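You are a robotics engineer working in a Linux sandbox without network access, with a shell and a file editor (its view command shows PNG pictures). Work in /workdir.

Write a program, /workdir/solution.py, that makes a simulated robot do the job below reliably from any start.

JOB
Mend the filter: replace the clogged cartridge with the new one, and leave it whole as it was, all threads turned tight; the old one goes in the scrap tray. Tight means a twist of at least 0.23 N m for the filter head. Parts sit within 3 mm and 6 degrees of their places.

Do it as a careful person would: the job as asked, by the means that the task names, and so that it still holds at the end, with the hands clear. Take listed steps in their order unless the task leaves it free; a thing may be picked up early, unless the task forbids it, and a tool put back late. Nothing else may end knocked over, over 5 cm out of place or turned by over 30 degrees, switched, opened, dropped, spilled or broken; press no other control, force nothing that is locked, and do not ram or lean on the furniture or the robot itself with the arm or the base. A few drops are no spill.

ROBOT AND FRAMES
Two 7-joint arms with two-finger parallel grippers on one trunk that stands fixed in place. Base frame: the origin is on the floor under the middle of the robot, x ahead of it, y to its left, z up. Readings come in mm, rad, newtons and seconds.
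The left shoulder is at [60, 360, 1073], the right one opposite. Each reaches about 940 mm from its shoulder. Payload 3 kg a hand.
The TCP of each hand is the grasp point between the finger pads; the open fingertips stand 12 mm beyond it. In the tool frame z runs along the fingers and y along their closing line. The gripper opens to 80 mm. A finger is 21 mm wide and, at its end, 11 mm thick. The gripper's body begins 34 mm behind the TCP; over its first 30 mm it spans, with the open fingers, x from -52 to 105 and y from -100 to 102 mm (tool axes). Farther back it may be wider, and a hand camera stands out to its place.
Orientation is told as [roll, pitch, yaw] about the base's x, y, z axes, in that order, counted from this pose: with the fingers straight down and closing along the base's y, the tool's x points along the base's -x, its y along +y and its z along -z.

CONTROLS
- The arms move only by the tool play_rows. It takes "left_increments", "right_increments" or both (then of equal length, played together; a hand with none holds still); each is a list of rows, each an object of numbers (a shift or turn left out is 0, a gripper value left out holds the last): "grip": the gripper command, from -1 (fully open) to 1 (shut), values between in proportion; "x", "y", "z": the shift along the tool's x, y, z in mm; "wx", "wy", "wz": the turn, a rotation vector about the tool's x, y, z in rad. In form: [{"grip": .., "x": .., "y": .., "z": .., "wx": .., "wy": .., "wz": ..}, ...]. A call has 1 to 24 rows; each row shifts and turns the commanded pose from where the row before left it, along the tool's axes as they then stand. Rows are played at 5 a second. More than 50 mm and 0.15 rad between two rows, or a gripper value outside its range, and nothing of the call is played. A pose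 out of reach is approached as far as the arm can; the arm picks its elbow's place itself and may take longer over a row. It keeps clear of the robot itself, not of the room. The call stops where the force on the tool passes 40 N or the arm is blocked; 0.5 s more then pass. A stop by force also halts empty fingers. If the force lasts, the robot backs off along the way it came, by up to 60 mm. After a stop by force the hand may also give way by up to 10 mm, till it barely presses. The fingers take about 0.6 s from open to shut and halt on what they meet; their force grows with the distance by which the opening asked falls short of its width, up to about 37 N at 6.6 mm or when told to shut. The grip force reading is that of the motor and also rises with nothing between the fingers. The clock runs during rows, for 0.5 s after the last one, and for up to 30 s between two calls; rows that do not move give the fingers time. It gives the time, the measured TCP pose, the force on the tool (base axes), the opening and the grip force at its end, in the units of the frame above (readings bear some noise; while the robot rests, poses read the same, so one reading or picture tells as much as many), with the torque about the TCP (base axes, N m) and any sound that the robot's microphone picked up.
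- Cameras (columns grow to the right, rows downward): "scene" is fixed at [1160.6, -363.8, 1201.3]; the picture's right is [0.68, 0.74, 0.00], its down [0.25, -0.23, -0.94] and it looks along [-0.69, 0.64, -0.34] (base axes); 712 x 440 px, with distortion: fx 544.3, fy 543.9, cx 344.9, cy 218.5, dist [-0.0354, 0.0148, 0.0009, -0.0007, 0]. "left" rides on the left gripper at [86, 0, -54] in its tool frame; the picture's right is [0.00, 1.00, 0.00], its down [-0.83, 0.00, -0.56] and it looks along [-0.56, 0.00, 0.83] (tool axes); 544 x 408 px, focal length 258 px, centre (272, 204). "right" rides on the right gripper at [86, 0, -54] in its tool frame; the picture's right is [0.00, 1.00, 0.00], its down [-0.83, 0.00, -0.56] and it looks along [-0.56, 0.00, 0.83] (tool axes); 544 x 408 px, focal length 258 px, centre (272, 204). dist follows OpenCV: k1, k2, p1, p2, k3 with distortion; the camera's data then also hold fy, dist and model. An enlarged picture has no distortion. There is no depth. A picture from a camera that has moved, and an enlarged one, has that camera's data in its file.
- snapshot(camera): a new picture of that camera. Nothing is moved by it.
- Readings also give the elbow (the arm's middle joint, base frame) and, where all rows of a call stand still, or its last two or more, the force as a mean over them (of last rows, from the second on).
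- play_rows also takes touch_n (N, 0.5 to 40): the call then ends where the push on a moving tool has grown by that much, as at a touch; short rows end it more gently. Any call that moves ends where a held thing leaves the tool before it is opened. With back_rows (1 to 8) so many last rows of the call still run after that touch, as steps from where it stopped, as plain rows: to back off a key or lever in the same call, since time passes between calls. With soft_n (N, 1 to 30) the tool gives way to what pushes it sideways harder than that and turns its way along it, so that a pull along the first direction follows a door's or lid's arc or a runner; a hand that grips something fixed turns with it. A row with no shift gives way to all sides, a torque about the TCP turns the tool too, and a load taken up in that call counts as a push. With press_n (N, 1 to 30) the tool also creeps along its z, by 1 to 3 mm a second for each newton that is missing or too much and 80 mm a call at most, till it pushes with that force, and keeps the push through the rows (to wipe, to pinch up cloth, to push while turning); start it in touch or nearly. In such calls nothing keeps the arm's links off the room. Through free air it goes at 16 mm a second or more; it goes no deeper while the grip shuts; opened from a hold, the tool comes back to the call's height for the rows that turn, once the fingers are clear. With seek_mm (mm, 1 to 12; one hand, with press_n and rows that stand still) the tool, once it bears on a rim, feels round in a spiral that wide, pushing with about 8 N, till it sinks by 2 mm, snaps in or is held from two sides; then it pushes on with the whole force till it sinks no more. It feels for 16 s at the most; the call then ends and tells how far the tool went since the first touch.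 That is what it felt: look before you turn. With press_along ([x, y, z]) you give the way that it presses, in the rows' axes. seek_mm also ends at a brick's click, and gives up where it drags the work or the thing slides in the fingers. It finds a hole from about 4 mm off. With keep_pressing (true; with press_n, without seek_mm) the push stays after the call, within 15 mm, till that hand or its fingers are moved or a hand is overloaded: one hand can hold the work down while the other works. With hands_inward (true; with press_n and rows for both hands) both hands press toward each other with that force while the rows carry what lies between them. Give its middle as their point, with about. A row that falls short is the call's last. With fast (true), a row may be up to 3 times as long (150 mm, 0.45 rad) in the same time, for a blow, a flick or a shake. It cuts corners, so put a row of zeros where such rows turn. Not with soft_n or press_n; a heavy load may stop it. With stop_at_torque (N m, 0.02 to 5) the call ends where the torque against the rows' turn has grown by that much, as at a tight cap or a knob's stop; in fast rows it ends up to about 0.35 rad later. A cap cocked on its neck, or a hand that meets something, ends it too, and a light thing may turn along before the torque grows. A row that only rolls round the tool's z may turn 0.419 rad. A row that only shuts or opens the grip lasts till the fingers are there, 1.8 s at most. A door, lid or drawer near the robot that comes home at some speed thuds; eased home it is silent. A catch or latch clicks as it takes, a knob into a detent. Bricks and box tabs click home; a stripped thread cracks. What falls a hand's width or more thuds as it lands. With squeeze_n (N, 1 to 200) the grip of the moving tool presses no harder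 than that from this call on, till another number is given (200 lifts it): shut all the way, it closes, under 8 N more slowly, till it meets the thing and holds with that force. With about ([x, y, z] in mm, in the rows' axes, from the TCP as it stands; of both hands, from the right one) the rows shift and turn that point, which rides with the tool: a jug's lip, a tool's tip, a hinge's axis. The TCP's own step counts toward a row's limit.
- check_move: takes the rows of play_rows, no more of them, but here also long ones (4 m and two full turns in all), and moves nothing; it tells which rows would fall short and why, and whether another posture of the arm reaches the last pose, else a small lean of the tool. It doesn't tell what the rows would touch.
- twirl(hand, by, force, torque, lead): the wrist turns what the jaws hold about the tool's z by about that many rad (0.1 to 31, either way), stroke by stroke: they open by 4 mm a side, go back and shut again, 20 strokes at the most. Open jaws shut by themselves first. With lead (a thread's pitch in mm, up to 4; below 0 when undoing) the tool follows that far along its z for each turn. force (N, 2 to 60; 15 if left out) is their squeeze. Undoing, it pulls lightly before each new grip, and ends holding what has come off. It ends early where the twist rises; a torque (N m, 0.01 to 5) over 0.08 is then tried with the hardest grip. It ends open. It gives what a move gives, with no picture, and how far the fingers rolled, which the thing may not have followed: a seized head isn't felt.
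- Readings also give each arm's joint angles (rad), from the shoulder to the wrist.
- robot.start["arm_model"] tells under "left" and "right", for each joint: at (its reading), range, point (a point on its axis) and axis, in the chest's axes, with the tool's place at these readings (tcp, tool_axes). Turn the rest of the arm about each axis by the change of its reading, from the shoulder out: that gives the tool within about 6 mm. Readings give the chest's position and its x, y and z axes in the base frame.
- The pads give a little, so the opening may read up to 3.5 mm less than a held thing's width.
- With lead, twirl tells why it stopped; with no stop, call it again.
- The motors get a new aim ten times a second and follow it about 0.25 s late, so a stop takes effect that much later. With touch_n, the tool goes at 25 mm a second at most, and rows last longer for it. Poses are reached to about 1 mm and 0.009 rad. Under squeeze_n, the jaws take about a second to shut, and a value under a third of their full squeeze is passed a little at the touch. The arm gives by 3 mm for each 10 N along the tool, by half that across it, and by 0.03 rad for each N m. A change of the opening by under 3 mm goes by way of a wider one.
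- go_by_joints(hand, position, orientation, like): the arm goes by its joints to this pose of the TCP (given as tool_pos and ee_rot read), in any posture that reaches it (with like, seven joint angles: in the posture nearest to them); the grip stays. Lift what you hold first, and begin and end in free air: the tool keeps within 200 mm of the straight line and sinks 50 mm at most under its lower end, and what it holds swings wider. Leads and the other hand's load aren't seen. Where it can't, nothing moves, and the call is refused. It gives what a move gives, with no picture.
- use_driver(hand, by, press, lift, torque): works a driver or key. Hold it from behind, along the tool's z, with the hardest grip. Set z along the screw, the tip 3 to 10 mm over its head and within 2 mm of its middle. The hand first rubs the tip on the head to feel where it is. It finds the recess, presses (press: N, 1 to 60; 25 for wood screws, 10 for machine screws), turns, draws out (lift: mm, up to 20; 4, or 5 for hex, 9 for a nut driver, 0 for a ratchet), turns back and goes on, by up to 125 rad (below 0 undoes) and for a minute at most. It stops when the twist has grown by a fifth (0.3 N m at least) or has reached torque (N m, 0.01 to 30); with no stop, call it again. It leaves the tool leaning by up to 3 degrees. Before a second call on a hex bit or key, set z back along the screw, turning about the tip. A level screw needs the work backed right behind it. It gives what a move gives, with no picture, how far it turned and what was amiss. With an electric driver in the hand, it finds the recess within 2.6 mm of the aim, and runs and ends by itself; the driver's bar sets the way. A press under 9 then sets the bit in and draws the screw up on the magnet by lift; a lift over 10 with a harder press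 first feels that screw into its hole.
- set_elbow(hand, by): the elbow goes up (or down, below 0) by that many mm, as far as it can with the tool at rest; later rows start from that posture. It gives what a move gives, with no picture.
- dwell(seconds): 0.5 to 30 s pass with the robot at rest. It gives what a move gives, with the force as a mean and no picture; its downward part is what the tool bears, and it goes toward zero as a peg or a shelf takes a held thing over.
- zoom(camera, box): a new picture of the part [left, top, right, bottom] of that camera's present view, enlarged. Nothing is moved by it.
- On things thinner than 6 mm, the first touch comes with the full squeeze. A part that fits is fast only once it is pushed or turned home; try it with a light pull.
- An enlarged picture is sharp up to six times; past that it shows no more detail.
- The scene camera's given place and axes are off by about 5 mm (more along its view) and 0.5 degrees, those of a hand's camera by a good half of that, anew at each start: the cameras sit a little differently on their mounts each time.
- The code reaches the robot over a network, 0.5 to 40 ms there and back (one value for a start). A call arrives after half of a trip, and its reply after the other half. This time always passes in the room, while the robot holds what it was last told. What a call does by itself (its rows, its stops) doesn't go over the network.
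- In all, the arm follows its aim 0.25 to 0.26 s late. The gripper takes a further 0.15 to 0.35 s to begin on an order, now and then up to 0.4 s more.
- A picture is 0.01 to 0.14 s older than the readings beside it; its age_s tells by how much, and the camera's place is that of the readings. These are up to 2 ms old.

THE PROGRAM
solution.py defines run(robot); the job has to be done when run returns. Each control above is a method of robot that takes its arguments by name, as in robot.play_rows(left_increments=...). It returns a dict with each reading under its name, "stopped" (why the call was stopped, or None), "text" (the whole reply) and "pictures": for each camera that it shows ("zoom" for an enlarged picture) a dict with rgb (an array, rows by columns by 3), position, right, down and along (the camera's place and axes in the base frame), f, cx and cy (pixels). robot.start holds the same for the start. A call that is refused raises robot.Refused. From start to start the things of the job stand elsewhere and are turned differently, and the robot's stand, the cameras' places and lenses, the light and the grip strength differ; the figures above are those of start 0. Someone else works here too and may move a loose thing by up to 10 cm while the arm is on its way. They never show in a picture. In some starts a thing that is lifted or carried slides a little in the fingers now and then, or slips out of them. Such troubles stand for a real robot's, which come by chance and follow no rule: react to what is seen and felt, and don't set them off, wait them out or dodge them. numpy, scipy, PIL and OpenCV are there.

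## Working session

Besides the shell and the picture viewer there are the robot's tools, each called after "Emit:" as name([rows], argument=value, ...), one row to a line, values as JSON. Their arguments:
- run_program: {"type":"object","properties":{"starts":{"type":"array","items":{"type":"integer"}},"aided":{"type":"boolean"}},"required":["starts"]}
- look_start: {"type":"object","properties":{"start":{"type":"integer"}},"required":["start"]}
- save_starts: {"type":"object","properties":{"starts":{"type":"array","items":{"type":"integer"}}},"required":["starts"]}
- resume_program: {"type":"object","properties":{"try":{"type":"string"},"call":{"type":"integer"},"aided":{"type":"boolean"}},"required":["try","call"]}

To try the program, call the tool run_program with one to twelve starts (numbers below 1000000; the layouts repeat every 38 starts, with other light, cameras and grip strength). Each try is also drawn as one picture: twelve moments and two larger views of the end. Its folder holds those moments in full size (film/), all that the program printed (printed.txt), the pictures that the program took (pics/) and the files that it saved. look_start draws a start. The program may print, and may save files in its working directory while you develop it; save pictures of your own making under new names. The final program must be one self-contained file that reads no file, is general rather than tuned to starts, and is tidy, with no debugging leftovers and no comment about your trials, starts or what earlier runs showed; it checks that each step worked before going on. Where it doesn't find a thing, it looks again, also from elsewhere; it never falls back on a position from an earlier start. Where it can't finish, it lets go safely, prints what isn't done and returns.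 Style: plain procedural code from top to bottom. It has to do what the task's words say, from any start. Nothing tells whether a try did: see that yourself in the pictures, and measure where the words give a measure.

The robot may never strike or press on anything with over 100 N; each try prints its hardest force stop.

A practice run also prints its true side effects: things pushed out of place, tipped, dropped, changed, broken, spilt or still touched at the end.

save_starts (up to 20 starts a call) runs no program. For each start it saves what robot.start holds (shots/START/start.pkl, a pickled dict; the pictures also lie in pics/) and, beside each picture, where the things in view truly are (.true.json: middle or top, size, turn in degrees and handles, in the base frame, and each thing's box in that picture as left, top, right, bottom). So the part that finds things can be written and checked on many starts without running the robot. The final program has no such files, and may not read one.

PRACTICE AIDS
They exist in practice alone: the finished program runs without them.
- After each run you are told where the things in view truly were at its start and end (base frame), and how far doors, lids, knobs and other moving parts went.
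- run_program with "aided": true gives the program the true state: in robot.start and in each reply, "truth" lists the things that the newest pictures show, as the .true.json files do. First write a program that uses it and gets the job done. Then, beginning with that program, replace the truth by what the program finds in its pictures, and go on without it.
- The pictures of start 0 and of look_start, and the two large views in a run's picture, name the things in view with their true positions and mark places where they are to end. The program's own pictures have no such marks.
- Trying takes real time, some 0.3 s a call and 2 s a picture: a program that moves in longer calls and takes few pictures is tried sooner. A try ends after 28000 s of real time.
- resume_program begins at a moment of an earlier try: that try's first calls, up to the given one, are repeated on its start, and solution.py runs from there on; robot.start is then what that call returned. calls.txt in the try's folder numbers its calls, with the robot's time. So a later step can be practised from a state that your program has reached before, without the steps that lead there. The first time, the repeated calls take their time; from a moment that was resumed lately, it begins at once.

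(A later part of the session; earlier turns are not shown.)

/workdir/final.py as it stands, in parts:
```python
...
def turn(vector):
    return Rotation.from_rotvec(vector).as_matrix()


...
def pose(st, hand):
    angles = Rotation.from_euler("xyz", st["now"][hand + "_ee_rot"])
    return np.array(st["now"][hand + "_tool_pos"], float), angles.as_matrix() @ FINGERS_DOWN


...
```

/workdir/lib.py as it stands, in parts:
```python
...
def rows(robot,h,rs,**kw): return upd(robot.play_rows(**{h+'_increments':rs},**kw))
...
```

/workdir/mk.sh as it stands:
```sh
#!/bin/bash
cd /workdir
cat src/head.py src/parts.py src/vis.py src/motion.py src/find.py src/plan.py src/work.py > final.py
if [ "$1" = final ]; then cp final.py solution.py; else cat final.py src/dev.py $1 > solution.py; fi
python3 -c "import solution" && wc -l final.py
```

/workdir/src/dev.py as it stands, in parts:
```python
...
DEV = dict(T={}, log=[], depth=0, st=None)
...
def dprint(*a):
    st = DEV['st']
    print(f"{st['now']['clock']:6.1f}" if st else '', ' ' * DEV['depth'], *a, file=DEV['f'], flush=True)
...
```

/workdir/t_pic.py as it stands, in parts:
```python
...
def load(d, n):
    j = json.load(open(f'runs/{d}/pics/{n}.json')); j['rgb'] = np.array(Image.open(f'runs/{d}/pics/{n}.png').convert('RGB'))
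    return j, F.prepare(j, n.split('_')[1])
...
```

```bash
cd /workdir && awk '/undo_thread [lr]/{c=1} c' runs/037_start148/out.txt | grep -E 'shift|NOTICED|choose|reachable|release|AT|!!' | head -26 | cut -c1-215
```

```text
 263.1  release r [ 813.3 -110.8  838.6] yaw 1.94 lean 0.01 w 23.9 ['head [ 813.2 -110.5  836.3]']
 267.4  shift old in_the_tray
 310.7   release r [ 808.2 -214.7  873. ] yaw 0.41 lean 0.01 w 41.5 ['old [ 808.1 -215.   834. ]']
 314.9  shift new in_the_bowl
 352.0   release r [731.3 -60.4 873.2] yaw 0.39 lean 0.25 w 40.8 ['new [731.4 -60.2 834.8]']
 356.1  shift head on_the_bowl
 371.1   !! seize Trouble('the hand met something over the filter head')
 371.1  AT r [ 812.9 -111.2  849.3] yaw 1.94 lean 0.25 w 40.2 #34 bowl [731.0, -59.0, 819.0] y-68.0 t0 | new [731.0, -60.0, 835.0] y87.0 t0 | head [813.0, -110.0, 814.0] y-69.0 t0 | tray [810.0, -215.0, 792.0] y0.0 
 386.4  shift head on_the_bowl
 386.4   choose_way head NONE 
 386.4   choose_way head NONE 
 409.2   release r [743.9 -29.1 858.2] yaw 0.39 lean 0.02 w 49.5 ['bowl [743.8 -29.2 816.5]', 'new [744.6 -28.6 837. ]']
 412.9  shift bowl at_the_edge
 436.1   release r [729.8  -0.8 854.9] yaw 0.39 lean 0.00 w 54.3 ['bowl [730.5  -0.5 818.9]', 'new [732.3   0.3 837.1]']
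 439.9  shift head on_the_bowl
 439.9   choose_way head NONE 
 439.9   choose_way head NONE 
 471.3   release r [ 793.3 -320.1  869.1] yaw -0.00 lean 0.01 w 41.3 ['old [ 793.1 -320.2  829.6]']
 475.2  shift old in_the_tray
 502.5   release r [ 807.3 -215.7  871.3] yaw 0.00 lean 0.00 w 41.0 ['old [ 807.2 -215.8  832.9]']
 506.6  shift head on_the_bowl
 506.6   choose_way head NONE 
 506.6   choose_way head NONE 
 536.0   release r [ 793.  -320.2  868.2] yaw -0.00 lean 0.01 w 41.0 ['old [ 793.2 -319.9  830. ]']
 540.1  shift old in_the_tray
 569.4   release r [ 810.5 -215.8  873. ] yaw -0.00 lean 0.00 w 41.0 ['old [ 809.1 -215.9  833.9]']
```

```bash
cd /workdir && awk '$1>309 && $1<327' runs/037_start147/verbose.txt | cut -c1-260; echo; awk '$1>355 && $1<387' runs/037_start148/out.txt | cut -c1-170;  awk '$1>362 && $1<372' runs/037_start148/verbose.txt | cut -c1-230
```

```text
310.3 left 7 {'x': -0.3, 'y': -0.12, 'z': 9.79, 'wz': -0.01} {'touch_n': 4} | l [634.5, -129.5, 873.1] -0.782 F[0.25, 0.03, 0.07] M[0.04, 0.0, -0.03] w61.7 e[ 308.  196. 1207.] q7 0.045 
311.9 left 1 {'grip': 1.0}  | l [634.5, -129.6, 873.3] -0.782 F[-0.01, -0.15, -0.01] M[0.01, -0.01, 0.0] w40.6 e[ 308.  196. 1207.] q7 0.045 
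321.8 left 42 {'x': 135.48, 'y': 177.29, 'z': -45.69, 'wz': -0.23}  | l [647.2, -10.9, 937.2] -0.637 F[-2.78, 3.54, 16.78] M[0.15, -0.12, 0.05] w40.7 e[ 278.  252. 1290.] q7 0.012 
326.2 left 16 {'x': 50.96, 'y': 77.63, 'z': 41.13, 'wz': -0.07}  | l [644.1, 83.4, 887.7] -0.565 F[0.16, -0.2, -0.7] M[-0.01, -0.03, -0.02] w40.7 e[ 292.  280. 1286.] q7 -0.072 

 356.1   locate #[31] new [731.3 -59.7 834.8] err [ 0.3  0.3 -0.2] tilt 0/0 [1.0] 
 356.1   locate #[31] bowl [729.  -60.3 818.8] err [-2.  -1.3 -0.2] tilt 0/0 [0.66] 
 356.1  shift head on_the_bowl
 365.0   locate #[32] head [ 812.8 -110.3  835.8] err [-0.2 -0.3 -0.2] dyaw 0.0 tilt 0/0 [0.72] 
 371.1   !! seize Trouble('the hand met something over the filter head')
 371.1  AT r [ 812.9 -111.2  849.3] yaw 1.94 lean 0.25 w 40.2 #34 bowl [731.0, -59.0, 819.0] y-68.0 t0 | new [731.0, -60.0, 835.0] y87.0 t0 | head [813.0, -110.0, 814.0] 
 371.1  let_go 
 376.1  look_over 
 377.3   locate #[36] head [ 812.9 -110.4  835.8] err [-0.1 -0.4 -0.2] dyaw -0.9 tilt 0/0 [0.74] 
 380.9   locate #[37] tray [ 807.1 -215.3  792.3] err [-2.9 -0.3  0.3] dyaw -0.3 tilt 0/0 [0.91] 
 383.0   locate #[38] new [730.3 -59.6 834.8] err [-0.7  0.4 -0.2] tilt 0/0 [1.0] 
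 384.3   locate #[39] bowl [729.7 -60.  818.8] err [-1.3 -1.  -0.2] tilt 0/0 [0.5] 
 386.4   locate #[40] old [ 807.7 -215.2  833.8] err [-1.3 -0.2 -0.2] tilt 0/0 [0.98] 
 386.4  shift head on_the_bowl
 386.4   choose_way head NONE 
 386.4   choose_way head NONE 
365.0 right 15 {'x': -15.68, 'y': 0.71, 'z': 61.84, 'wz': -0.01} {'touch_n': 8} | r [810.4, -104.0, 909.5] 1.941 F[-0.26, 0.06, -0.2] M[0.01, -0.01, 0.03] w80.0 e[ 367. -274. 1144.] q7 -1.332 
367.3 right 1 {}  | r [810.4, -103.7, 909.8] 1.939 F[-0.04, -0.03, 0.09] M[-0.01, 0.0, 0.03] w40.2 e[ 365. -275. 1147.] q7 -1.325 
368.8 right 5 {'x': -1.02, 'y': 0.27, 'z': 32.45}  | r [812.9, -110.0, 878.3] 1.941 F[0.28, -0.18, -0.03] M[0.04, 0.01, 0.02] w40.2 e[ 367. -279. 1134.] q7 -1.312 
371.1 right 9 {'x': -7.27, 'y': 0.15, 'z': 29.32} {'touch_n': 6} | r [812.9, -111.2, 849.3] 1.941 F[-0.48, -0.25, 1.68] M[0.01, 0.0, 0.03] w40.2 e[ 375. -280. 1119.] q7 -1.304 stopped in row 9 (right hand): the force on the tool c
```

```bash
cd /workdir && awk '($1>605 && $1<619) || ($1>747 && $1<764)' runs/034_start119/verbose.txt | cut -c1-330; awk '$2>310 && $2<327' runs/037_start147/calls.txt; cat > t_short.py <<'E'
import re, glob, sys, numpy as np
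n=0
for f in sorted(g for r in sys.argv[1].split(',') for g in glob.glob(f'runs/{r}_start*/out.txt')):
    V={l.split()[0]:l for l in open(f.replace('out.txt','verbose.txt'))}; goal=None
    for l in open(f):
        m=re.search(r'route to \[(.*?)\]',l)
        if m: goal=np.array(m[1].split(),float); t0=l.split()[0]
        if ' slide #' in l and goal is not None:
            t=float(l.split()[0]); k=min(V,key=lambda k:abs(float(k)-t)); v=V[k]; h=v.split()[1][0]
            p=np.array(eval(re.search(r'\| '+h+r' (\[.*?\])',v)[1])); n+=1
            if np.linalg.norm((p-goal)[:2])>8: print(f[5:-8],t0,t,v.split()[1:3],goal,p,re.search(r'F\[.*?\]',v)[0],l.split()[3])
            goal=None
print(n)
E
python3 t_short.py 030,031,032,033,034,036,037 | cut -c1-170
```

```text
606.1 right 1 {'grip': 1.0}  | r [681.7, 79.2, 874.1] 0.391 F[0.08, 0.0, 0.28] M[0.0, -0.03, 0.01] w40.7 e[ 249. -109. 1162.] q7 -0.108 
614.3 right 36 {'x': -2.77, 'y': -171.43, 'z': -45.85, 'wz': -0.12}  | r [737.8, -40.1, 996.8] 0.487 F[0.22, -0.1, -0.78] M[0.02, 0.0, -0.03] w40.7 e[ 274. -171. 1228.] q7 -0.319 
618.3 right 15 {'x': 0.61, 'y': -43.26, 'z': 77.5, 'wz': -0.03}  | r [758.3, -79.0, 918.9] 0.515 F[-0.12, -0.08, -0.89] M[-0.01, 0.02, 0.03] w40.7 e[ 297. -172. 1197.] q7 -0.429 
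747.7 right 1 {'grip': 1.0}  | r [745.2, -179.2, 838.6] 2.05 F[-0.01, 0.1, 0.26] M[-0.03, -0.03, 0.0] w67.4 e[ 327. -273. 1239.] q7 -1.855 
757.5 right 44 {'x': -125.31, 'y': 99.77, 'z': -119.48, 'wz': 1.84}  | r [747.9, 58.5, 931.6] 0.353 F[0.3, 0.1, -1.3] M[0.02, -0.03, -0.01] w67.4 e[ 338. -189. 1106.] q7 0.147 
759.6 right 12 {'x': 54.5, 'y': 47.89, 'z': -27.17, 'wz': 0.14}  | r [747.3, 57.0, 950.5] 0.352 F[-1.1, 0.3, -0.2] M[-0.03, 0.01, -0.01] w67.4 e[ 341. -191. 1108.] q7 0.152 
763.0 right 10 {'x': 52.11, 'y': 47.88, 'z': -8.36, 'wz': 0.14}  | r [684.0, 87.2, 957.2] 0.215 F[-0.25, 0.15, -1.26] M[0.01, 0.02, 0.02] w67.4 e[ 286. -174. 1220.] q7 0.34 
162 310.3 s play_rows
163 311.9 s play_rows
164 312.0 s snapshot
165 317.6 s play_rows
166 321.8 s play_rows
167 321.8 s snapshot
168 326.2 s play_rows
169 326.2 s snapshot
030_start38 256.2 263.7 ['right', '37'] [ 715.1 -130.3  838.1] [757.5   7.9 935.6] F[0.37, 0.12, 0.05] head
030_start38 305.6 313.5 ['right', '35'] [709.8 -14.3 872.7] [710.9  24.1 994.9] F[-0.16, -0.45, -1.13] old
030_start43 309.5 317.1 ['right', '35'] [757.3 -63.6 873. ] [733.2 -24.  996.8] F[0.15, -0.4, -0.48] old
030_start49 523.9 533.1 ['left', '41'] [ 730.7 -102.6  874.3] [799.8 -67.3 886.5] F[0.1, -1.4, -0.9] new
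031_start57 269.4 277.9 ['right', '38'] [ 714.7 -128.6  838.2] [763.9  -2.7 935.2] F[-0.1, 0.19, 0.19] head
031_start57 322.4 331.0 ['right', '36'] [709.8 -15.8 872.7] [ 695.8   20.8 1004.2] F[-0.06, -0.09, -1.15] old
032_start65 261.5 267.8 ['right', '37'] [ 715.3 -128.9  838.1] [702.8 118.6 957.2] F[0.0, -0.1, 0.9] head
032_start68 311.9 320.7 ['right', '35'] [756.6 -64.4 873.1] [739.9 -26.8 995.2] F[0.04, -0.24, -0.93] old
032_start71 267.4 271.5 ['left', '29'] [697.  -39.7 838.1] [ 695.  -130.9  958.2] F[0.4, 0.5, -0.9] head
032_start71 319.6 327.5 ['left', '51'] [647.   81.2 872.8] [ 680.6 -117.7  990.3] F[-0.12, -0.16, -1.12] old
032_start71 364.9 375.5 ['left', '42'] [ 634.8 -131.   873.6] [ 702.9 -125.3  934.7] F[-0.3, 0.3, -0.8] new
032_start71 375.5 377.7 ['left', '12'] [ 634.  -129.4  873.6] [ 700.1 -123.9  961. ] F[0.4, -0.5, -0.2] new
033_start101 359.2 367.0 ['left', '33'] [679.6 -70.9 874.5] [743.6 -46.6 998.5] F[0.2, -0.4, -0.7] new
033_start112 252.7 261.3 ['right', '34'] [745.5 -20.  838.1] [705.  118.2 934.1] F[0.2, 0.27, 0.27] head
033_start112 307.9 316.2 ['right', '37'] [631.   36.7 872.6] [624.3  74.  980.9] F[-0.48, 0.11, -0.91] old
033_start76 321.9 329.9 ['right', '35'] [710.4 -13.8 872.4] [709.5  23.9 995.3] F[0.0, -0.2, -1.1] old
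033_start82 318.4 325.7 ['right', '32'] [642.8  61.3 871.8] [635.1 124.1 952. ] F[0.29, 0.24, -0.98] old
034_start114 255.4 263.9 ['right', '37'] [ 715.2 -128.2  838.2] [752.7   6.  934.2] F[0.12, -0.1, -0.41] head
034_start114 309.3 318.1 ['right', '35'] [708.6 -14.6 872.7] [707.4  24.6 996. ] F[0.2, -0.17, -0.68] old
034_start119 606.1 614.3 ['right', '36'] [758.6 -78.  873.1] [737.8 -40.1 996.8] F[0.22, -0.1, -0.78] old
034_start119 747.7 757.5 ['right', '44'] [682.5  79.6 911.6] [747.9  58.5 931.6] F[0.3, 0.1, -1.3] head
034_start119 757.5 759.6 ['right', '12'] [681.8  88.6 911.6] [747.3  57.  950.5] F[-1.1, 0.3, -0.2] head
034_start120 280.9 287.7 ['right', '35'] [764.3   2.  838.1] [642.3 190.1 957.9] F[-0.8, -0.5, -0.3] head
034_start120 336.0 343.5 ['right', '32'] [641.3  61.6 872.3] [641.1 125.  951.5] F[-0.08, 0.05, -1.11] old
036_start1011 269.8 276.0 ['right', '38'] [ 774.6 -111.9  837.9] [682.4 144.1 955.6] F[0.6, 0.3, 0.4] head
036_start1011 448.8 458.6 ['right', '36'] [629.8 151.4 910.9] [695.4 129.1 957.4] F[0.3, -0.5, -1.4] head
036_start139 424.1 432.4 ['left', '33'] [680.2 -71.2 874.2] [744.9 -46.2 997.2] F[-0.3, -0.4, -1.9] new
036_start141 314.4 322.8 ['right', '36'] [708.5 -13.3 872. ] [ 697.1   23.1 1003.5] F[-0.38, -0.28, -0.74] old
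036_start144 317.4 325.7 ['right', '36'] [757.  -63.3 872.3] [ 736.6  -27.  1004.3] F[-0.24, -0.18, -1.09] old
037_start147 311.9 321.8 ['left', '42'] [645.6  81.5 872.3] [647.2 -10.9 937.2] F[-2.78, 3.54, 16.78] old
037_start150 351.1 359.2 ['right', '36'] [628.7  36.3 873. ] [619.1  76.4 960.8] F[0.1, -0.04, -0.86] old
037_start152 259.2 266.7 ['right', '37'] [ 716.5 -131.4  838.1] [757.4   6.6 934.3] F[0.2, -0.28, 0.0] head
037_start152 310.1 318.3 ['right', '35'] [709.8 -15.4 872.8] [709.1  24.3 993.6] F[0.16, 0.14, -0.8] old
037_start152 401.3 414.5 ['right', '51'] [634.6 129.5 911.1] [686.9 123.5 947.5] F[-0.22, 0.44, -1.66] head
037_start157 316.7 325.1 ['right', '37'] [759.4 -62.3 872.3] [734.1 -20.9 973.3] F[0.08, 0.04, -0.79] old
635
```

```bash
cd /workdir && cat > x_short.py <<'E'

_play2 = play
def play(st, hand, rows, **o):
    if o or len(rows) < 4: return _play2(st, hand, rows, **o)
    for first in range(0, len(rows), 24):
        part = rows[first:first + 24]; p, R = pose(st, hand); t0 = st['now']['clock']; P = []
        for r in part:
            p = p + R @ [r.get(k, 0) for k in 'xyz']; R = R @ turn([r.get(k, 0) for k in ('wx', 'wy', 'wz')]); P.append(p)
        chk = st['robot'].check_move(**{hand + '_increments': part})['text'] if st['held'] and not st['holder'] else ''
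        start = pose(st, hand)[0]
        _play2(st, hand, part)
        if np.linalg.norm(pose(st, hand)[0] - p) > 6:
            print('SHORT', hand, len(part), 'rows', round(st['now']['clock'] - t0, 1), 's from', start, 'to', p, 'got', pose(st, hand)[0], 'nearest row', int(np.linalg.norm(np.array(P) - pose(st, hand)[0], axis=1).argmin()) + 1)
            print(st['now']['text'].split('\n')[0][:500], '| joints', st['now'][hand + '_joint angles'], '| keys', [k for k in st['now'] if not k.startswith(('left', 'right'))]); print('CHECK', chk[:400])
            dprint(st['now']['text'])
            DEV['n'] = DEV.get('n', 0) + 1
            if DEV['n'] == 2: raise SystemError('enough')
    return False
E
./mk.sh x_short.py
```

```text
1467 final.py
```

Emit:
run_program(starts=[152,147], aided=true)

```text
start 152: the program ran to its end; ended at 326 s after 176 calls; force stops 0; side effects: sf old is still touched; picture: runs/038_start152/film.png
truly, at the start (base frame, mm): filter bowl middle [656.0, 282.0, 819.0], turned -55.0 degrees; new cartridge middle [811.0, 323.0, 830.0], turned -14.0 degrees; filter head middle [656.0, 282.0, 879.0], turned -55.0 degrees; tray top [710.0, -15.0, 784.0], turned 0.0 degrees; scrap tray middle [710.0, -15.0, 792.0], turned 0.0 degrees
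truly, at the end (base frame, mm): filter bowl middle [634.0, 131.0, 819.0], turned -55.0 degrees; new cartridge middle [811.0, 323.0, 830.0], turned -14.0 degrees; filter head middle [717.0, -131.0, 814.0], turned -55.0 degrees; clogged cartridge middle [692.0, 129.0, 932.0], turned -55.0 degrees; tray top [710.0, -15.0, 784.0], turned 0.0 degrees; scrap tray middle [710.0, -15.0, 792.0], turned 0.0 degrees; hairbrush middle [1010.0, 329.0, 800.0], turned 172.0 degrees; face cloth middle [1051.0, 31.0, 783.0]; lid middle [930.0, 450.0, 828.0], turned -90.0 degrees; body butter jar middle [930.0, 450.0, 805.0], turned -90.0 degrees
truly, parts that move: right upper drawer slides from 0 (shut) to 410 (open) mm: 0 at the start, 0 to 0 on the way, 0 at the end; counter cupboard door turns from 0 (shut) to 105 (open) degrees: 0 at the start, 0 to 0 on the way, 0 at the end
SHORT right 24 rows 4.5 s from [633.6 132.2 929.2] to [707.4   7.7 878. ] got [691.4 130.9 957. ] nearest row 8
clock: 269.2 | joints [0.529, 1.227, 0.517, 0.452, -0.482, 1.522, -2.309] | keys ['stopped', 'text', 'clock', 'chest position', 'chest axes', 'truth', 'pictures']
CHECK 
SHORT right 24 rows 5.3 s from [634.4 131.8 873.3] to [697.8  92.1 894.8] got [692.7 129.8 970.3] nearest row 15
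clock: 325.9 | joints [0.546, 1.157, 0.367, 0.525, -0.33, 1.487, -0.061] | keys ['stopped', 'text', 'clock', 'chest position', 'chest axes', 'truth', 'pictures']
CHECK right hand would fall short: row 16 (row 16: the arm is stretched; short by 8.0 mm and 0.0 rad; another posture of the arm reaches the last pose)
CRASH ^^^^
  File "solution.py", line 1090, in carry
    play(st, hand, rows_along(poses) + STILL)
    ~~~~^^^^^^^^^^^^^^^^^^^^^^^^^^^^^^^^^^^^^
  File "solution.py", line 1601, in play
    if DEV['n'] == 2: raise SystemError('enough')
                      ^^^^^^^^^^^^^^^^^^^^^^^^^^^
SystemError: enough

start 147: the program ran to its end; ended at 700 s after 377 calls; force stops 0; side effects: none; picture: runs/038_start147/film.png
truly, at the start (base frame, mm): filter bowl middle [771.0, 205.0, 819.0], turned -81.0 degrees; new cartridge middle [762.0, 86.0, 830.0], turned 63.0 degrees; filter head middle [771.0, 205.0, 879.0], turned -81.0 degrees; tray top [647.0, 80.0, 784.0], turned -84.0 degrees; scrap tray middle [647.0, 80.0, 792.0], turned -84.0 degrees
truly, at the end (base frame, mm): filter bowl middle [771.0, 206.0, 819.0], turned -83.0 degrees; filter head middle [771.0, 206.0, 879.0], turned -81.0 degrees; clogged cartridge middle [645.0, 80.0, 834.0], turned -65.0 degrees; tray top [647.0, 80.0, 784.0], turned -84.0 degrees
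truly, parts that move: right upper drawer slides from 0 (shut) to 410 (open) mm: 0 at the start, 0 to 0 on the way, 0 at the end; counter cupboard door turns from 0 (shut) to 105 (open) degrees: 0 at the start, 0 to 0 on the way, 0 at the end
SHORT left 24 rows 5.2 s from [ 632.7 -129.8  875. ] to [696.6 -37.2 963. ] got [ 692.8 -129.4  972.7] nearest row 16
clock: 321.1 | joints [0.588, 1.169, 0.251, 0.475, -0.232, 1.508, -0.087] | keys ['stopped', 'text', 'clock', 'chest position', 'chest axes', 'truth', 'pictures']
CHECK left hand would fall short: row 16 (row 16: the arm is stretched; short by 6.0 mm and 0.0 rad; another posture of the arm reaches the last pose)
```

```bash
cd /workdir && grep -m1 -A3 'clock: ' runs/038_start147/out.txt | cut -c1-200; grep -i -E 'short|stretch' runs/038_start147/out.txt | head -3 | cut -c1-300; ls runs/037_start148/pics | grep -i zoom | head -3; python3 - <<'E'
import pickle, cv2, numpy as np, glob
from PIL import Image
L=pickle.load(open('runs/037_start148/log.pkl','rb'))
z=np.array(Image.open(sorted(glob.glob('runs/037_start148/pics/*zoom*.png'))[0]).convert('RGB'))
im=cv2.imdecode(L[35]['pic']['rgb'],1)[:,:,::-1]
Image.fromarray(np.hstack([cv2.resize(z,(560,408)),im])).save('v/a.png')
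E
```

```text
 321.1   clock: 321.1
left_tool_pos: [692.8, -129.4, 972.7]
left_ee_rot: [0.002, -0.002, -0.789]
left_force: [-0.8, 0.1, -1.1]
left hand out of reach, approached as far as the arm can: row 16 (row 16: the arm is stretched; short by 5.0 mm and 0.0 rad)
238_zoom.json
238_zoom.png
```

View /workdir/v/a.png

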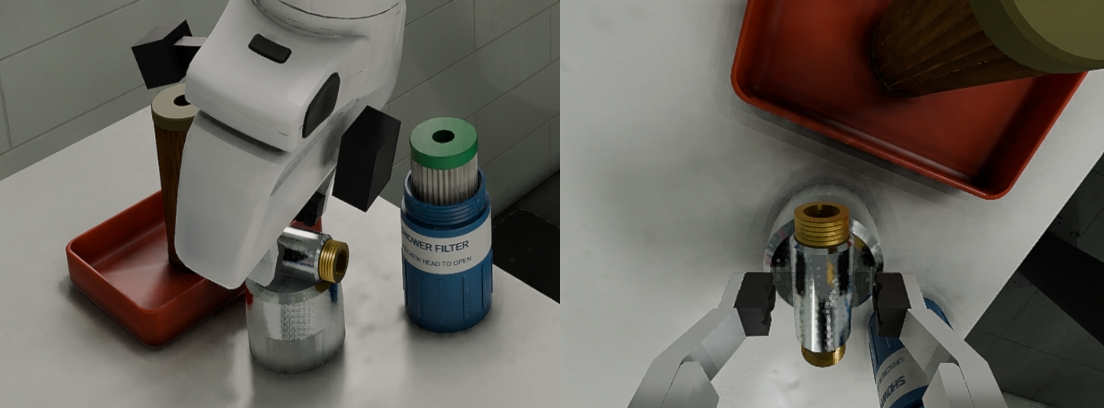

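```bash
cd /workdir && wc -l src/*.py && cat src/head.py src/motion.py
```

```text
  213 src/a_main.py
   79 src/a_motion.py
  117 src/dev.py
    2 src/edges.py
  257 src/find.py
   88 src/head.py
  141 src/motion.py
   66 src/parts.py
  316 src/plan.py
  138 src/vis.py
  461 src/work.py
 1878 total
"""Replace the clogged cartridge of a shower filter.

The filter is carried to the counter's edge, where one hand can hold the bowl from the front while
the other turns the head from above. Lengths are in mm and angles in rad, in the base frame.
"""
from itertools import product

import cv2
import numpy as np
from scipy.ndimage import binary_erosion, map_coordinates, maximum_filter1d
from scipy.optimize import least_squares
from scipy.spatial.distance import cdist
from scipy.spatial.transform import Rotation


class Trouble(Exception):
    """A step did not go as it should."""


class Lost(Trouble):
    """A part is nowhere to be seen."""


# ---------------------------------------------------------------- geometry

UP = np.array([0.0, 0.0, 1.0])
FINGERS_DOWN = np.diag([-1.0, 1.0, -1.0])


def wrap(angle, period=2 * np.pi):
    return (angle + period / 2) % period - period / 2


def turn(vector):
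    return Rotation.from_rotvec(vector).as_matrix()


def at(place, z):
    return np.array([place[0], place[1], z], float)


def level(angle):
    return np.array([np.cos(angle), np.sin(angle), 0.0])


def azimuth(vector):
    return np.arctan2(vector[1], vector[0])


def apart(a, b):
    return np.linalg.norm((a - b)[..., :2], axis=-1)


def tilt(R):
    return np.arccos(np.clip(R[2, 2], -1, 1))


def upright(yaw):
    return turn(yaw * UP)


def lying(yaw, roll=0.0, tipped=np.pi / 2):
    """Axes tipped over toward yaw, with x level but for the roll."""
    return upright(yaw) @ turn([0, tipped, 0]) @ upright(np.pi / 2 + roll)


def righted(R, left):
    """Tipped axes raised by the shortest way until this much tilt is left."""
    return turn((left - tilt(R)) * level(azimuth(R[:, 2]) + np.pi / 2)) @ R


def attitude(yaw, lean=0.0):
    """The tool pointing down, leaning toward yaw, with its camera on the side away from yaw."""
    return upright(yaw) @ turn([0, -lean, 0]) @ FINGERS_DOWN


def heading(R):
    return np.arctan2(-R[0, 1], R[1, 1])


def rings(steps, count=40):
    """Points round the z axis for each (z, radius)."""
    return np.array([radius * level(a) + z * UP for z, radius in steps for a in np.arange(count) * 2 * np.pi / count])


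def block(x, y, z, step):
    axes = [np.linspace(low, high, int(np.ceil((high - low) / step)) + 1) for low, high in (x, y, z)]
    return np.stack(np.meshgrid(*axes), -1).reshape(-1, 3)


# ---------------------------------------------------------------- moving

SIDE = {"left": 1, "right": -1}
OTHER = {"left": "right", "right": "left"}
REACH = 706
WRIST_RANGE = 2.5
TRAVEL_HEIGHT = 195
STILL = [{}] * 2

# Postures, as joint angles of either arm: at rest, holding from the front and turning from above.
ELBOW_UP = [0, -0.7, 0, 2.55, 0, 1.3, 0]
ELBOW_IN = [1.5, 0.2, -0.45, 2.72, -2.03, 1.23, -3.31]
ELBOW_OUT = [-0.15, 0.5, 0.85, 1.9, -0.45, 1.05, -0.5]


def pose(st, hand):
    angles = Rotation.from_euler("xyz", st["now"][hand + "_ee_rot"])
    return np.array(st["now"][hand + "_tool_pos"], float), angles.as_matrix() @ FINGERS_DOWN


def shoulder(st, hand):
    start = st["robot"].start
    return np.add(start["arm_model"][hand]["point"][0], start["chest position"])


def easy_yaw(st, hand, p):
    """The yaw at p that leaves the last joint in the middle of its range."""
    return azimuth(p - shoulder(st, hand)) - 0.78 * SIDE[hand]


def wrist_turn(st, hand, p, R):
    return wrap(heading(R) - easy_yaw(st, hand, p))


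def wrist(st):
    return wrist_turn(st, st["out"], *pose(st, st["out"]))


def stretch(st, hand, p, R):
    """How far the arm must reach from its shoulder to its wrist."""
    line = p - 207 * R[:, 2] - shoulder(st, hand)
    along = line @ R[:, 2]
    return np.hypot(along, np.linalg.norm(line - along * R[:, 2]) - 88)


def path(st, hand, start, corners, R, step, angle=0.14):
    """Poses from start by the corners, turning to R the way that the wrist allows."""
    corners = np.array([start[0], *corners])
    lengths = np.cumsum(np.r_[0, np.linalg.norm(np.diff(corners, axis=0), axis=1) + 1e-6])
    swing = (wrap(easy_yaw(st, hand, corners[-1]) - easy_yaw(st, hand, corners[0]))
             + wrist_turn(st, hand, corners[-1], R) - wrist_turn(st, hand, *start))
    rest = Rotation.from_matrix(start[1].T @ upright(-swing) @ R).as_rotvec()
    count = int(max(lengths[-1] / step, (abs(swing) + np.linalg.norm(rest)) / angle)) + 1
    return [(np.array([np.interp(share * lengths[-1], lengths, axis) for axis in corners.T]),
             upright(share * swing) @ start[1] @ turn(share * rest)) for share in np.linspace(0, 1, count + 1)]


def rows_along(poses):
    steps = [(*R.T @ (q - p), *Rotation.from_matrix(R.T @ Q).as_rotvec()) for (p, R), (q, Q) in zip(poses, poses[1:])]
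    return [dict(zip(("x", "y", "z", "wx", "wy", "wz"), map(float, step))) for step in steps]


def in_hand(st):
    """The poses of the parts that are held."""
    p, R = pose(st, st["out"])
    return {name: (p + R @ q, R @ Q) for name, (q, Q) in st["held"].items()}


def play(st, hand, rows, **options):
    """Play the rows. True if the touch or the twist that the options ask for ended them."""
    for first in range(0, len(rows), 24):
        st["now"] = st["robot"].play_rows(**{hand + "_increments": rows[first:first + 24]}, **options)
        if st["held"]:
            st["things"].update(in_hand(st))
            if st["now"][st["out"] + "_opening"] < st["width"] - 8 or "left the tool" in (st["now"]["stopped"] or ""):
                st["held"] = {}
                raise Trouble("a part slipped out of the fingers")
        if st["now"]["stopped"] and not options:
            raise Trouble(st["now"]["stopped"])
        if st["now"]["stopped"]:
            return True
    return False


def move(st, hand, p, R, step=40, **options):
    return play(st, hand, rows_along(path(st, hand, pose(st, hand), [p], R, step)) + STILL, **options)


def settle(st, hand, p, R, step=15):
    """Move until the tool is right at the pose."""
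    for _ in range(4):
        move(st, hand, p, R, step)
        if np.linalg.norm(pose(st, hand)[0] - p) < 0.7:
            return
    if np.linalg.norm(pose(st, hand)[0] - p) > 3:
        raise Trouble("the hand doesn't get where it should be")


def rise(st, hand, by, step=15):
    p, R = pose(st, hand)
    move(st, hand, p + by * UP, R, step)


def jaws(st, hand, opening):
    play(st, hand, [{"grip": float(np.clip(1 - opening / 40, -1, 1))}])


def fly(st, hand, p, R):
    """Take the empty hand to this pose, high over everything."""
    here, axes = pose(st, hand)
    high = st["counter"] + TRAVEL_HEIGHT
    if here[2] < high - 15:
        move(st, hand, at(here, high), axes)
    move(st, hand, at(p, max(high, p[2])), R)
    if p[2] < high - 1 and move(st, hand, p, R, 5, touch_n=8):
        raise Trouble("the hand met something on its way down")


def swing_to(st, hand, p, R, posture):
    """Take the empty hand to this pose by the joints, in the posture nearest to the one given."""
    angles = Rotation.from_matrix(R @ FINGERS_DOWN).as_euler("xyz").tolist()
    st["now"] = st["robot"].go_by_joints(hand=hand, position=list(map(float, p)), orientation=angles, like=posture)


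def park(st):
    """Bring both hands clear of the counter."""
    if st["out"]:
        fly(st, st["out"], np.array([400, 360 * SIDE[st["out"]], st["counter"] + 340]), attitude(0))
        st["out"] = None
    if st["holder"]:
        swing_to(st, st["holder"], [400, 360 * SIDE[st["holder"]], st["counter"] + 340], attitude(0), ELBOW_UP)
        st["holder"] = None


def use(st, hand):
    """Leave the counter to this hand alone."""
    if st["holder"] or st["out"] != hand:
        park(st)
    st["out"] = hand
```

```bash
cd /workdir && cat src/plan.py
```

```text
# ---------------------------------------------------------------- planning

def hand_balls(opening):
    """The fingers with their sweep, the gripper, its camera and the wrist as points in the tool's frame."""
    half = opening / 2
    tips = block((-10.5, 10.5), (half - 11, half + 11), (-7, 12), 11)
    boxes = [((-10.5, 10.5), (half, half + 26), (-34, -12)),
             ((-30, 30), (0, 104), (-36, -36)), ((-33, 33), (0, 104), (-85, -50)), ((-52, -30), (0, 16), (-80, -46)),
             ((30, 80), (0, 0), (-95, -66)), ((-52, 52), (0, 95), (-130, -102)), ((-55, 55), (0, 50), (-260, -160))]
    camera = [93, 0, -64] + block((-13, 13), (0, 14), (-13, 13), 14) @ turn([0, 0.6, 0])
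    points = np.vstack([tips, camera] + [block(*box, 26) for box in boxes])
    return np.pad(np.vstack([points, points[points[:, 1] > 0] * [1, -1, 1]]), ((0, 0), (0, 1)))


HAND = {opening: hand_balls(opening) for opening in (40, 56, 62, 80)}
PALM = HAND[80][HAND[80][:, 2] < -34]
HOLD = attitude(0, np.pi / 2 - 0.14)
BEHIND = np.array([66.0, 0, 0])
EVERY_YAW = np.arange(16) * np.pi / 8
LEANS = (0, 0.25, 0.5, 0.65, 0.79, 0.94, -0.25, -0.5, -0.79, -0.94)


def placed(balls, p, R):
    balls = np.asarray(balls, float)
    return np.c_[p + balls[:, :3] @ R.T, balls[:, 3]]


def obstacles(st, skip):
    """The counter, as one huge ball, and all parts but these."""
    counter = [[st["edge"] + 1e6, 0, st["counter"] - 1e6, 1e6]]
    parts = [placed(BALLS[name], *st["things"][name]) for name in st["things"] if name not in skip]
    return np.vstack([counter] + parts)


def gaps(moving, fixed):
    """How far each moving ball is beside each fixed one, and how far above it."""
    radii = moving[:, 3:] + fixed[:, 3]
    return cdist(moving[:, :2], fixed[:, :2]) - radii, moving[:, 2:3] - fixed[:, 2] - radii


def room(moving, fixed):
    return np.maximum(*gaps(moving, fixed)).min()


def clearance(places, fixed):
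    return (cdist(places[:, :2], fixed[:, :2]) - fixed[:, 3]).min(1)


def from_the_ends(st, places):
    return np.minimum(places[..., 1] - st["ends"][0], st["ends"][1] - places[..., 1])


def inland(st, places):
    """How far these places are from where the counter ends, in front or at a side."""
    return np.minimum(places[..., 0] - st["edge"], from_the_ends(st, places))


def standing(st, name):
    return tilt(st["things"][name][1]) < 0.35


def contents(st, name):
    """The cartridges that stand in this part."""
    things = st["things"]
    return [other for other in ("old", "new") if name == "bowl" and name in things and other in things
            and standing(st, other) and apart(things[other][0], things["bowl"][0]) < 12]


def capped(st):
    """Whether the head sits on the bowl, not screwed tight."""
    return "head" in st["things"] and "head" not in st["held"] and st["things"]["head"][0][2] > st["counter"] + 110


def binned(st):
    if "old" not in st["things"]:
        return False
    (p, R), cartridge = st["things"]["tray"], placed(CARTRIDGE, *st["things"]["old"])
    return (abs((cartridge[:, :3] - p) @ R) < [52, 32, 80]).all()


def strain(st, hand, p, R, opening, fixed):
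    """What speaks against this pose of the tool; infinite where it can't be taken."""
    lean = np.pi - tilt(R)
    if lean > 1.5 or abs(R[2, 1]) > 0.3:
        return np.inf
    wrist, outward = wrist_turn(st, hand, p, R), R[:, 2] @ level(azimuth(p - shoulder(st, hand)))
    if abs(wrist) > (WRIST_RANGE if lean < 0.95 else 2) or outward > apart(p, shoulder(st, hand)) / 1000:
        return np.inf
    low_wrist = p - 207 * R[:, 2]
    if lean > 0.95 and inland(st, low_wrist) > 50 and apart(st["bare"], low_wrist).min() > 10:
        return np.inf
    far = max(stretch(st, hand, p + z * UP, R) for z in (0, 70))
    gap = room(placed(HAND[opening], p, R), fixed) if far < REACH else 0
    if gap < 3:
        return np.inf
    return (3 * max(0, 16 - gap) + 25 * lean + 10 * (1 - outward) + 0.3 * max(0, far - 675)
            + 2 * abs(wrist - 0.78 * SIDE[hand]) + 15 * max(0, abs(wrist) - 2))


def clears_palm(name, q, Q):
    """Whether the gripper's body stays off the part, with the tool at this pose in the part's frame."""
    palm, balls = placed(PALM, q, Q), np.array(BALLS[name])
    return (np.maximum(cdist(palm[:, :2], balls[:, :2]), abs(palm[:, 2:3] - balls[:, 2])) > balls[:, 3] + 2).all()


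def ways_to_take(name, R):
    """The ways to take a part with these axes.

    Each is a cost, the tool's place from the part's middle, its axes, the opening to come with and the width held.
    """
    if tilt(R) > 0.35:
        places, opening, width = FALLEN[name]
        holds = [(3 * k, z * R[:, 2] + 4 * UP, opening, width) for k, z in enumerate(places)]
        if name == "head" and abs(R[2, 0]) < 0.12:
            holds.append((0, 4 * R[:, 2] + 5 * UP, 80, 68))
        if name == "head" and abs(R[2, 0]) > 0.9:
            holds.append((0, 9 * R[:, 2], 40, 24))
        ways = [(cost, q, attitude(yaw, lean), opening, width) for cost, q, opening, width in holds
                for yaw in azimuth(R[:, 2]) + np.array([0, np.pi]) for lean in LEANS]
        return [way for way in ways if clears_palm(name, R.T @ way[1], R.T @ way[2])]
    if name in ("filter", "head"):
        yaws = azimuth(R[:, 0]) + np.arange(4) * np.pi / 2
        holds = [(0, 2.3, yaw, 40, 24) for yaw in yaws[::2]] + [(25, 2, yaw, 80, 68) for yaw in yaws[1::2]]
    else:
        holds = [(0, 36, yaw, 80, 53) if name == "bowl" else (0, 39, yaw, 62, 41.5) for yaw in EVERY_YAW]
    return [(cost, z * UP, attitude(yaw, lean), opening, width)
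            for cost, z, yaw, opening, width in holds for lean in (LEANS[:1] if name == "bowl" else LEANS)]


def best_goal(st, hand, tool, part, opening, goals, fixed):
    """The cheapest goal for a part that the tool holds so: its cost and the tool's pose there."""
    best = np.inf, None, None
    for cost, p, R in goals:
        if cost < best[0]:
            spin = R @ part[1].T
            q, Q = p + spin @ (tool[0] - part[0]), spin @ tool[1]
            cost += strain(st, hand, q, Q, opening, fixed)
            cost += 0.02 * apart(q, tool[0]) + 3 * abs(3 - np.trace(spin)) ** 0.5
            best = min(best, (cost, q, Q), key=lambda option: option[0])
    return best


def reachable(st, hand, poses):
    """Ask the arm whether it can come down to each of these poses in turn."""
    course, high = [pose(st, hand)], st["counter"] + 150
    for p, R in poses:
        course += path(st, hand, course[-1], [at(p, max(high, p[2]))], R, 1000, 1.0)[1:] + [(p, R)]
    return "every row is in reach" in st["robot"].check_move(**{hand + "_increments": rows_along(course)})["text"]


def choose_way(st, name, goals, base):
    """The hand and the way to take the part that suit both where it is and one of the goals; or None."""
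    p, R = st["things"][name]
    load = [name, *contents(st, name)]
    ends = [R, R @ turn([np.pi, 0, 0])] if name in ("old", "new") and not standing(st, name) else [R]
    here = obstacles(st, load + (["bowl"] if name in contents(st, "bowl") else []))
    there = obstacles(st, load + base)
    options = []
    for hand, R in product(st["calibrated"] if standing(st, name) else SIDE, ends):
        for cost, q, Q, opening, width in ways_to_take(name, R):
            tool = p + q, Q
            cost += strain(st, hand, *tool, opening, here) + 5 * (hand != st["out"])
            cost += 80 * sum(apart(place, tool[0]) < 25 and np.trace(axes.T @ Q) > 2.96 for place, axes in st["balked"])
            if cost < np.inf:
                more, *end = best_goal(st, hand, tool, (p, R), opening, goals, there)
                options.append((cost + more, hand, R, (q, Q, opening, width), [tool, end]))
    for cost, hand, R, way, poses in sorted(options, key=lambda option: option[0])[:8]:
        if cost < np.inf:
            use(st, hand)
            if reachable(st, hand, poses):
                st["things"][name] = p, R
                return way
    return None


def route(st, p, R):
    """Poses that carry the held part low over the counter, round or over the rest, to above this pose.

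    Near the edge, a part that is high up moves straight in or out, so that it could only fall inward.
    """
    hand, start = st["out"], pose(st, st["out"])
    moving = np.vstack([HAND[st["opening"]]] + [placed(BALLS[name], *st["held"][name]) for name in st["held"]])
    fixed = obstacles(st, st["held"])
    margin = 25 if set(st["held"]) <= {"old", "new"} else 15
    detours = st["bare"][(inland(st, st["bare"]) > 45) & (st["bare"][:, 0] < st["edge"] + 260)][::17]
    detours = detours[apart(detours, start[0]) + apart(detours, p) < apart(start[0], p) + 220]
    ways = [[]] + [[detour] for detour in detours]
    courses = [[([*way, p], R)] for way in ways]
    if "bowl" in st["things"] and apart(st["things"]["bowl"][0], start[0]) < 20:
        courses += [[([start[0] + BEHIND], start[1]), ([*way, p], R)] for way in ways]
    elif "bowl" in st["things"] and apart(st["things"]["bowl"][0], p) < 20:
        courses += [[([*way, p + BEHIND], R), ([p], R)] for way in ways]
    options = []
    for course in courses:
        poses = [(at(start[0], p[2]), start[1])]
        for corners, Q in course:
            poses += path(st, hand, poses[-1], [at(corner, p[2]) for corner in corners], Q, 14)[1:]
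        places = np.array([q for q, _ in poses])
        unknown = cdist(places[:, :2], st["bare"][:, :2]).min(1) > 25
        lifts, lowest = [], []
        for (q, Q), doubt in zip(poses, unknown):
            beside, above = gaps(placed(moving, q, Q), fixed)
            lowest.append(15 - above[:, 0].min())
            above[:, 0] += margin - 17 - 50 * doubt
            lifts.append((margin - above[beside < 14]).max())
        lifts = maximum_filter1d(lifts, 3)
        poses = [(q + lift * UP, Q) for (q, Q), lift in zip(poses, lifts)]
        along_edge = abs(np.gradient(places[:, 1])) / 7 * (places[:, 0] < st["edge"] + 110)
        cost = np.sum(10 + (lifts - lowest) * (1 + along_edge) + np.maximum(0, 60 - inland(st, places)))
        cost += 0.5 * apart(places[1:], places[:-1]).sum()
        options.append((cost + sum(5 * max(0, stretch(st, hand, *tool) - REACH) for tool in poses), poses))
    return min(options, key=lambda option: option[0])[1]


def turners(st, p):
    """The hands that can turn the head at p while the other holds the bowl, each with a cost."""
    if not 39 < p[0] - st["edge"] < 55:
        return []
    fixed = obstacles(st, ["filter", "head", "bowl", *contents(st, "bowl")])[1:]
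    gap = min(room(placed(HAND[80], at(p, st["counter"] + 44), HOLD), fixed),
              room(placed(BALLS["filter"], at(p, st["counter"] + STANDS["filter"]), upright(0)), fixed))
    far = {hand: stretch(st, hand, at(p, st["counter"] + 180), attitude(0)) for hand in SIDE}
    behind = room(placed(HEAD, at(p + BEHIND, st["counter"] + STANDS["head"]), upright(0)), fixed)
    cost = 3 * max(0, 30 - gap) + 0.5 * max(0, 20 - behind) + 2 * max(0, max(far.values()) - 680)
    cost += 0.4 * max(0, 300 - from_the_ends(st, p))
    return sorted((cost + 0.15 * abs(p[1] - 40 * SIDE[hand]), hand)
                  for hand in SIDE if gap > 4 and far[hand] < REACH + 4 and -205 < p[1] * SIDE[hand] < 105)


# Goals for a part are lists of a cost, a place and axes.

def at_the_edge(st, name):
    places = [np.array([st["edge"] + 47, y, st["counter"] + STANDS[name]]) for y in range(-190, 191, 10)]
    places = [(turners(st, p)[0][0] + 0.1 * apart(p, st["things"][name][0]), p) for p in places
              if turners(st, p) and apart(st["bare"], p).min() < 10]
    yaw = azimuth(st["things"][name][1][:, 0])
    return [(cost, p, upright(yaw + more)) for cost, p in sorted(places, key=lambda place: place[0])[:8]
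            for more in EVERY_YAW[::2]]


def open_places(st, name):
    """A few bare places near the part, clear of the other things and of their ways, each with a cost."""
    things, load = st["things"], [name, *contents(st, name)]
    spots = st["bare"][(inland(st, st["bare"]) > 55) & (st["bare"][:, 0] < st["edge"] + 240)]
    fixed = obstacles(st, load)[1:]
    gap = clearance(spots, fixed)
    cost = 0.15 * apart(spots, things[name][0]) + np.maximum(0, (60 if standing(st, name) else 130) - gap)
    cost += 0.3 * np.maximum(0, 90 - inland(st, spots)) + 0.2 * np.maximum(0, 220 - from_the_ends(st, spots))
    hands = [st["out"]] if st["held"] else SIDE
    far = np.min([[stretch(st, hand, spot + 90 * UP, attitude(0)) for spot in spots] for hand in hands], 0)
    cost += 0.5 * np.maximum(0, far - 670) + 2 * np.maximum(0, far - REACH)
    for other in things:
        if other not in load:
            cost += np.maximum(0, (105 if standing(st, other) else 200) - apart(spots, things[other][0]))
    if name == "head":
        behind = things["bowl"][0] + BEHIND
        ways = np.vstack([np.linspace(behind, things[end][0], 30) for end in ("tray", "new", "bowl")])
        cost += 0.6 * np.maximum(0, 66 - cdist(spots[:, :2], ways[:, :2]).min(1))
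        cost += 0.5 * sum(np.maximum(0, 32 - clearance(between, fixed)) for between in np.linspace(behind, spots, 8))
    cost[gap < 40] = np.inf
    places = []
    while cost.min() < np.inf and len(places) < (8 if standing(st, name) else 32):
        places.append((cost.min(), spots[cost.argmin()]))
        cost[apart(spots, places[-1][1]) < 55] = np.inf
    return places


def out_of_the_way(st, name):
    """Standing on an open place. A fallen head may be let go a little tilted, to settle by itself."""
    R = st["things"]["bowl" if name == "head" else name][1]
    rests = [(4 * abs(wrap(yaw)) * (name == "head"), STANDS[name], upright(azimuth(R[:, 0]) + yaw))
             for yaw in EVERY_YAW]
    if name == "head" and not standing(st, name):
        rests += [(80 * left, 62, upright(yaw) @ righted(st["things"][name][1], left))
                  for left in (0.3, 0.45) for yaw in EVERY_YAW]
    return [(cost + more, spot + height * UP, axes)
            for cost, spot in open_places(st, name) for more, height, axes in rests]


def laid_ready(st, name):
    """Lying on an open place with its foot away from the robot, so that a hand can stand it up from there."""
    R = st["things"][name][1]
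    axes = upright(-azimuth(-R[:, 2])) @ (R if name == "head" else righted(R, np.pi / 2))
    height = max(radius - z for *_, z, radius in placed(BALLS[name], 0, axes))
    return [(cost, spot + height * UP, upright(azimuth(spot - shoulder(st, nearest_hand(st, spot, SIDE))) + yaw) @ axes)
            for cost, spot in open_places(st, name) for yaw in (0, -0.4, 0.4, -0.8, 0.8)]


def in_the_tray(st, name):
    (p, R), floor = st["things"]["tray"], st["counter"] + TRAY_FLOOR
    if standing(st, name):
        return [(abs(x) / 3, at(p + x * R[:, 0], floor + STANDS[name]), upright(yaw))
                for x in (0, -30, 30) for yaw in EVERY_YAW]
    axes = righted(st["things"][name][1], np.pi / 2)
    return [(0, at(p, floor + 21), upright(azimuth(R[:, 0]) - azimuth(axes[:, 2]) + flip) @ axes @ turn([end, 0, 0]))
            for flip, end in product((0, np.pi), repeat=2)]


def in_the_bowl(st, name):
    p = at(st["things"]["bowl"][0], st["counter"] + BOWL_FLOOR + STANDS[name])
    return [(0, p, upright(yaw)) for yaw in EVERY_YAW]


def on_the_bowl(st, name):
    p, R = st["things"]["bowl"]
    return [(0, at(p, st["counter"] + STANDS["filter"] + THREAD_DEPTH), upright(azimuth(R[:, 0]) - THREAD_SHORTFALL))]


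def back_home(st, name):
    """Where the filter stood, or the nearest place to that with room for it."""
    p, R = st["home"]
    fixed = obstacles(st, [name])[1:]
    places = [p] + sorted(st["bare"][inland(st, st["bare"]) > 40], key=lambda place: apart(place, p))
    return [(0, next(at(q, p[2]) for q in places if room(placed(BALLS[name], at(q, p[2]), R), fixed) > 2), R)]
```

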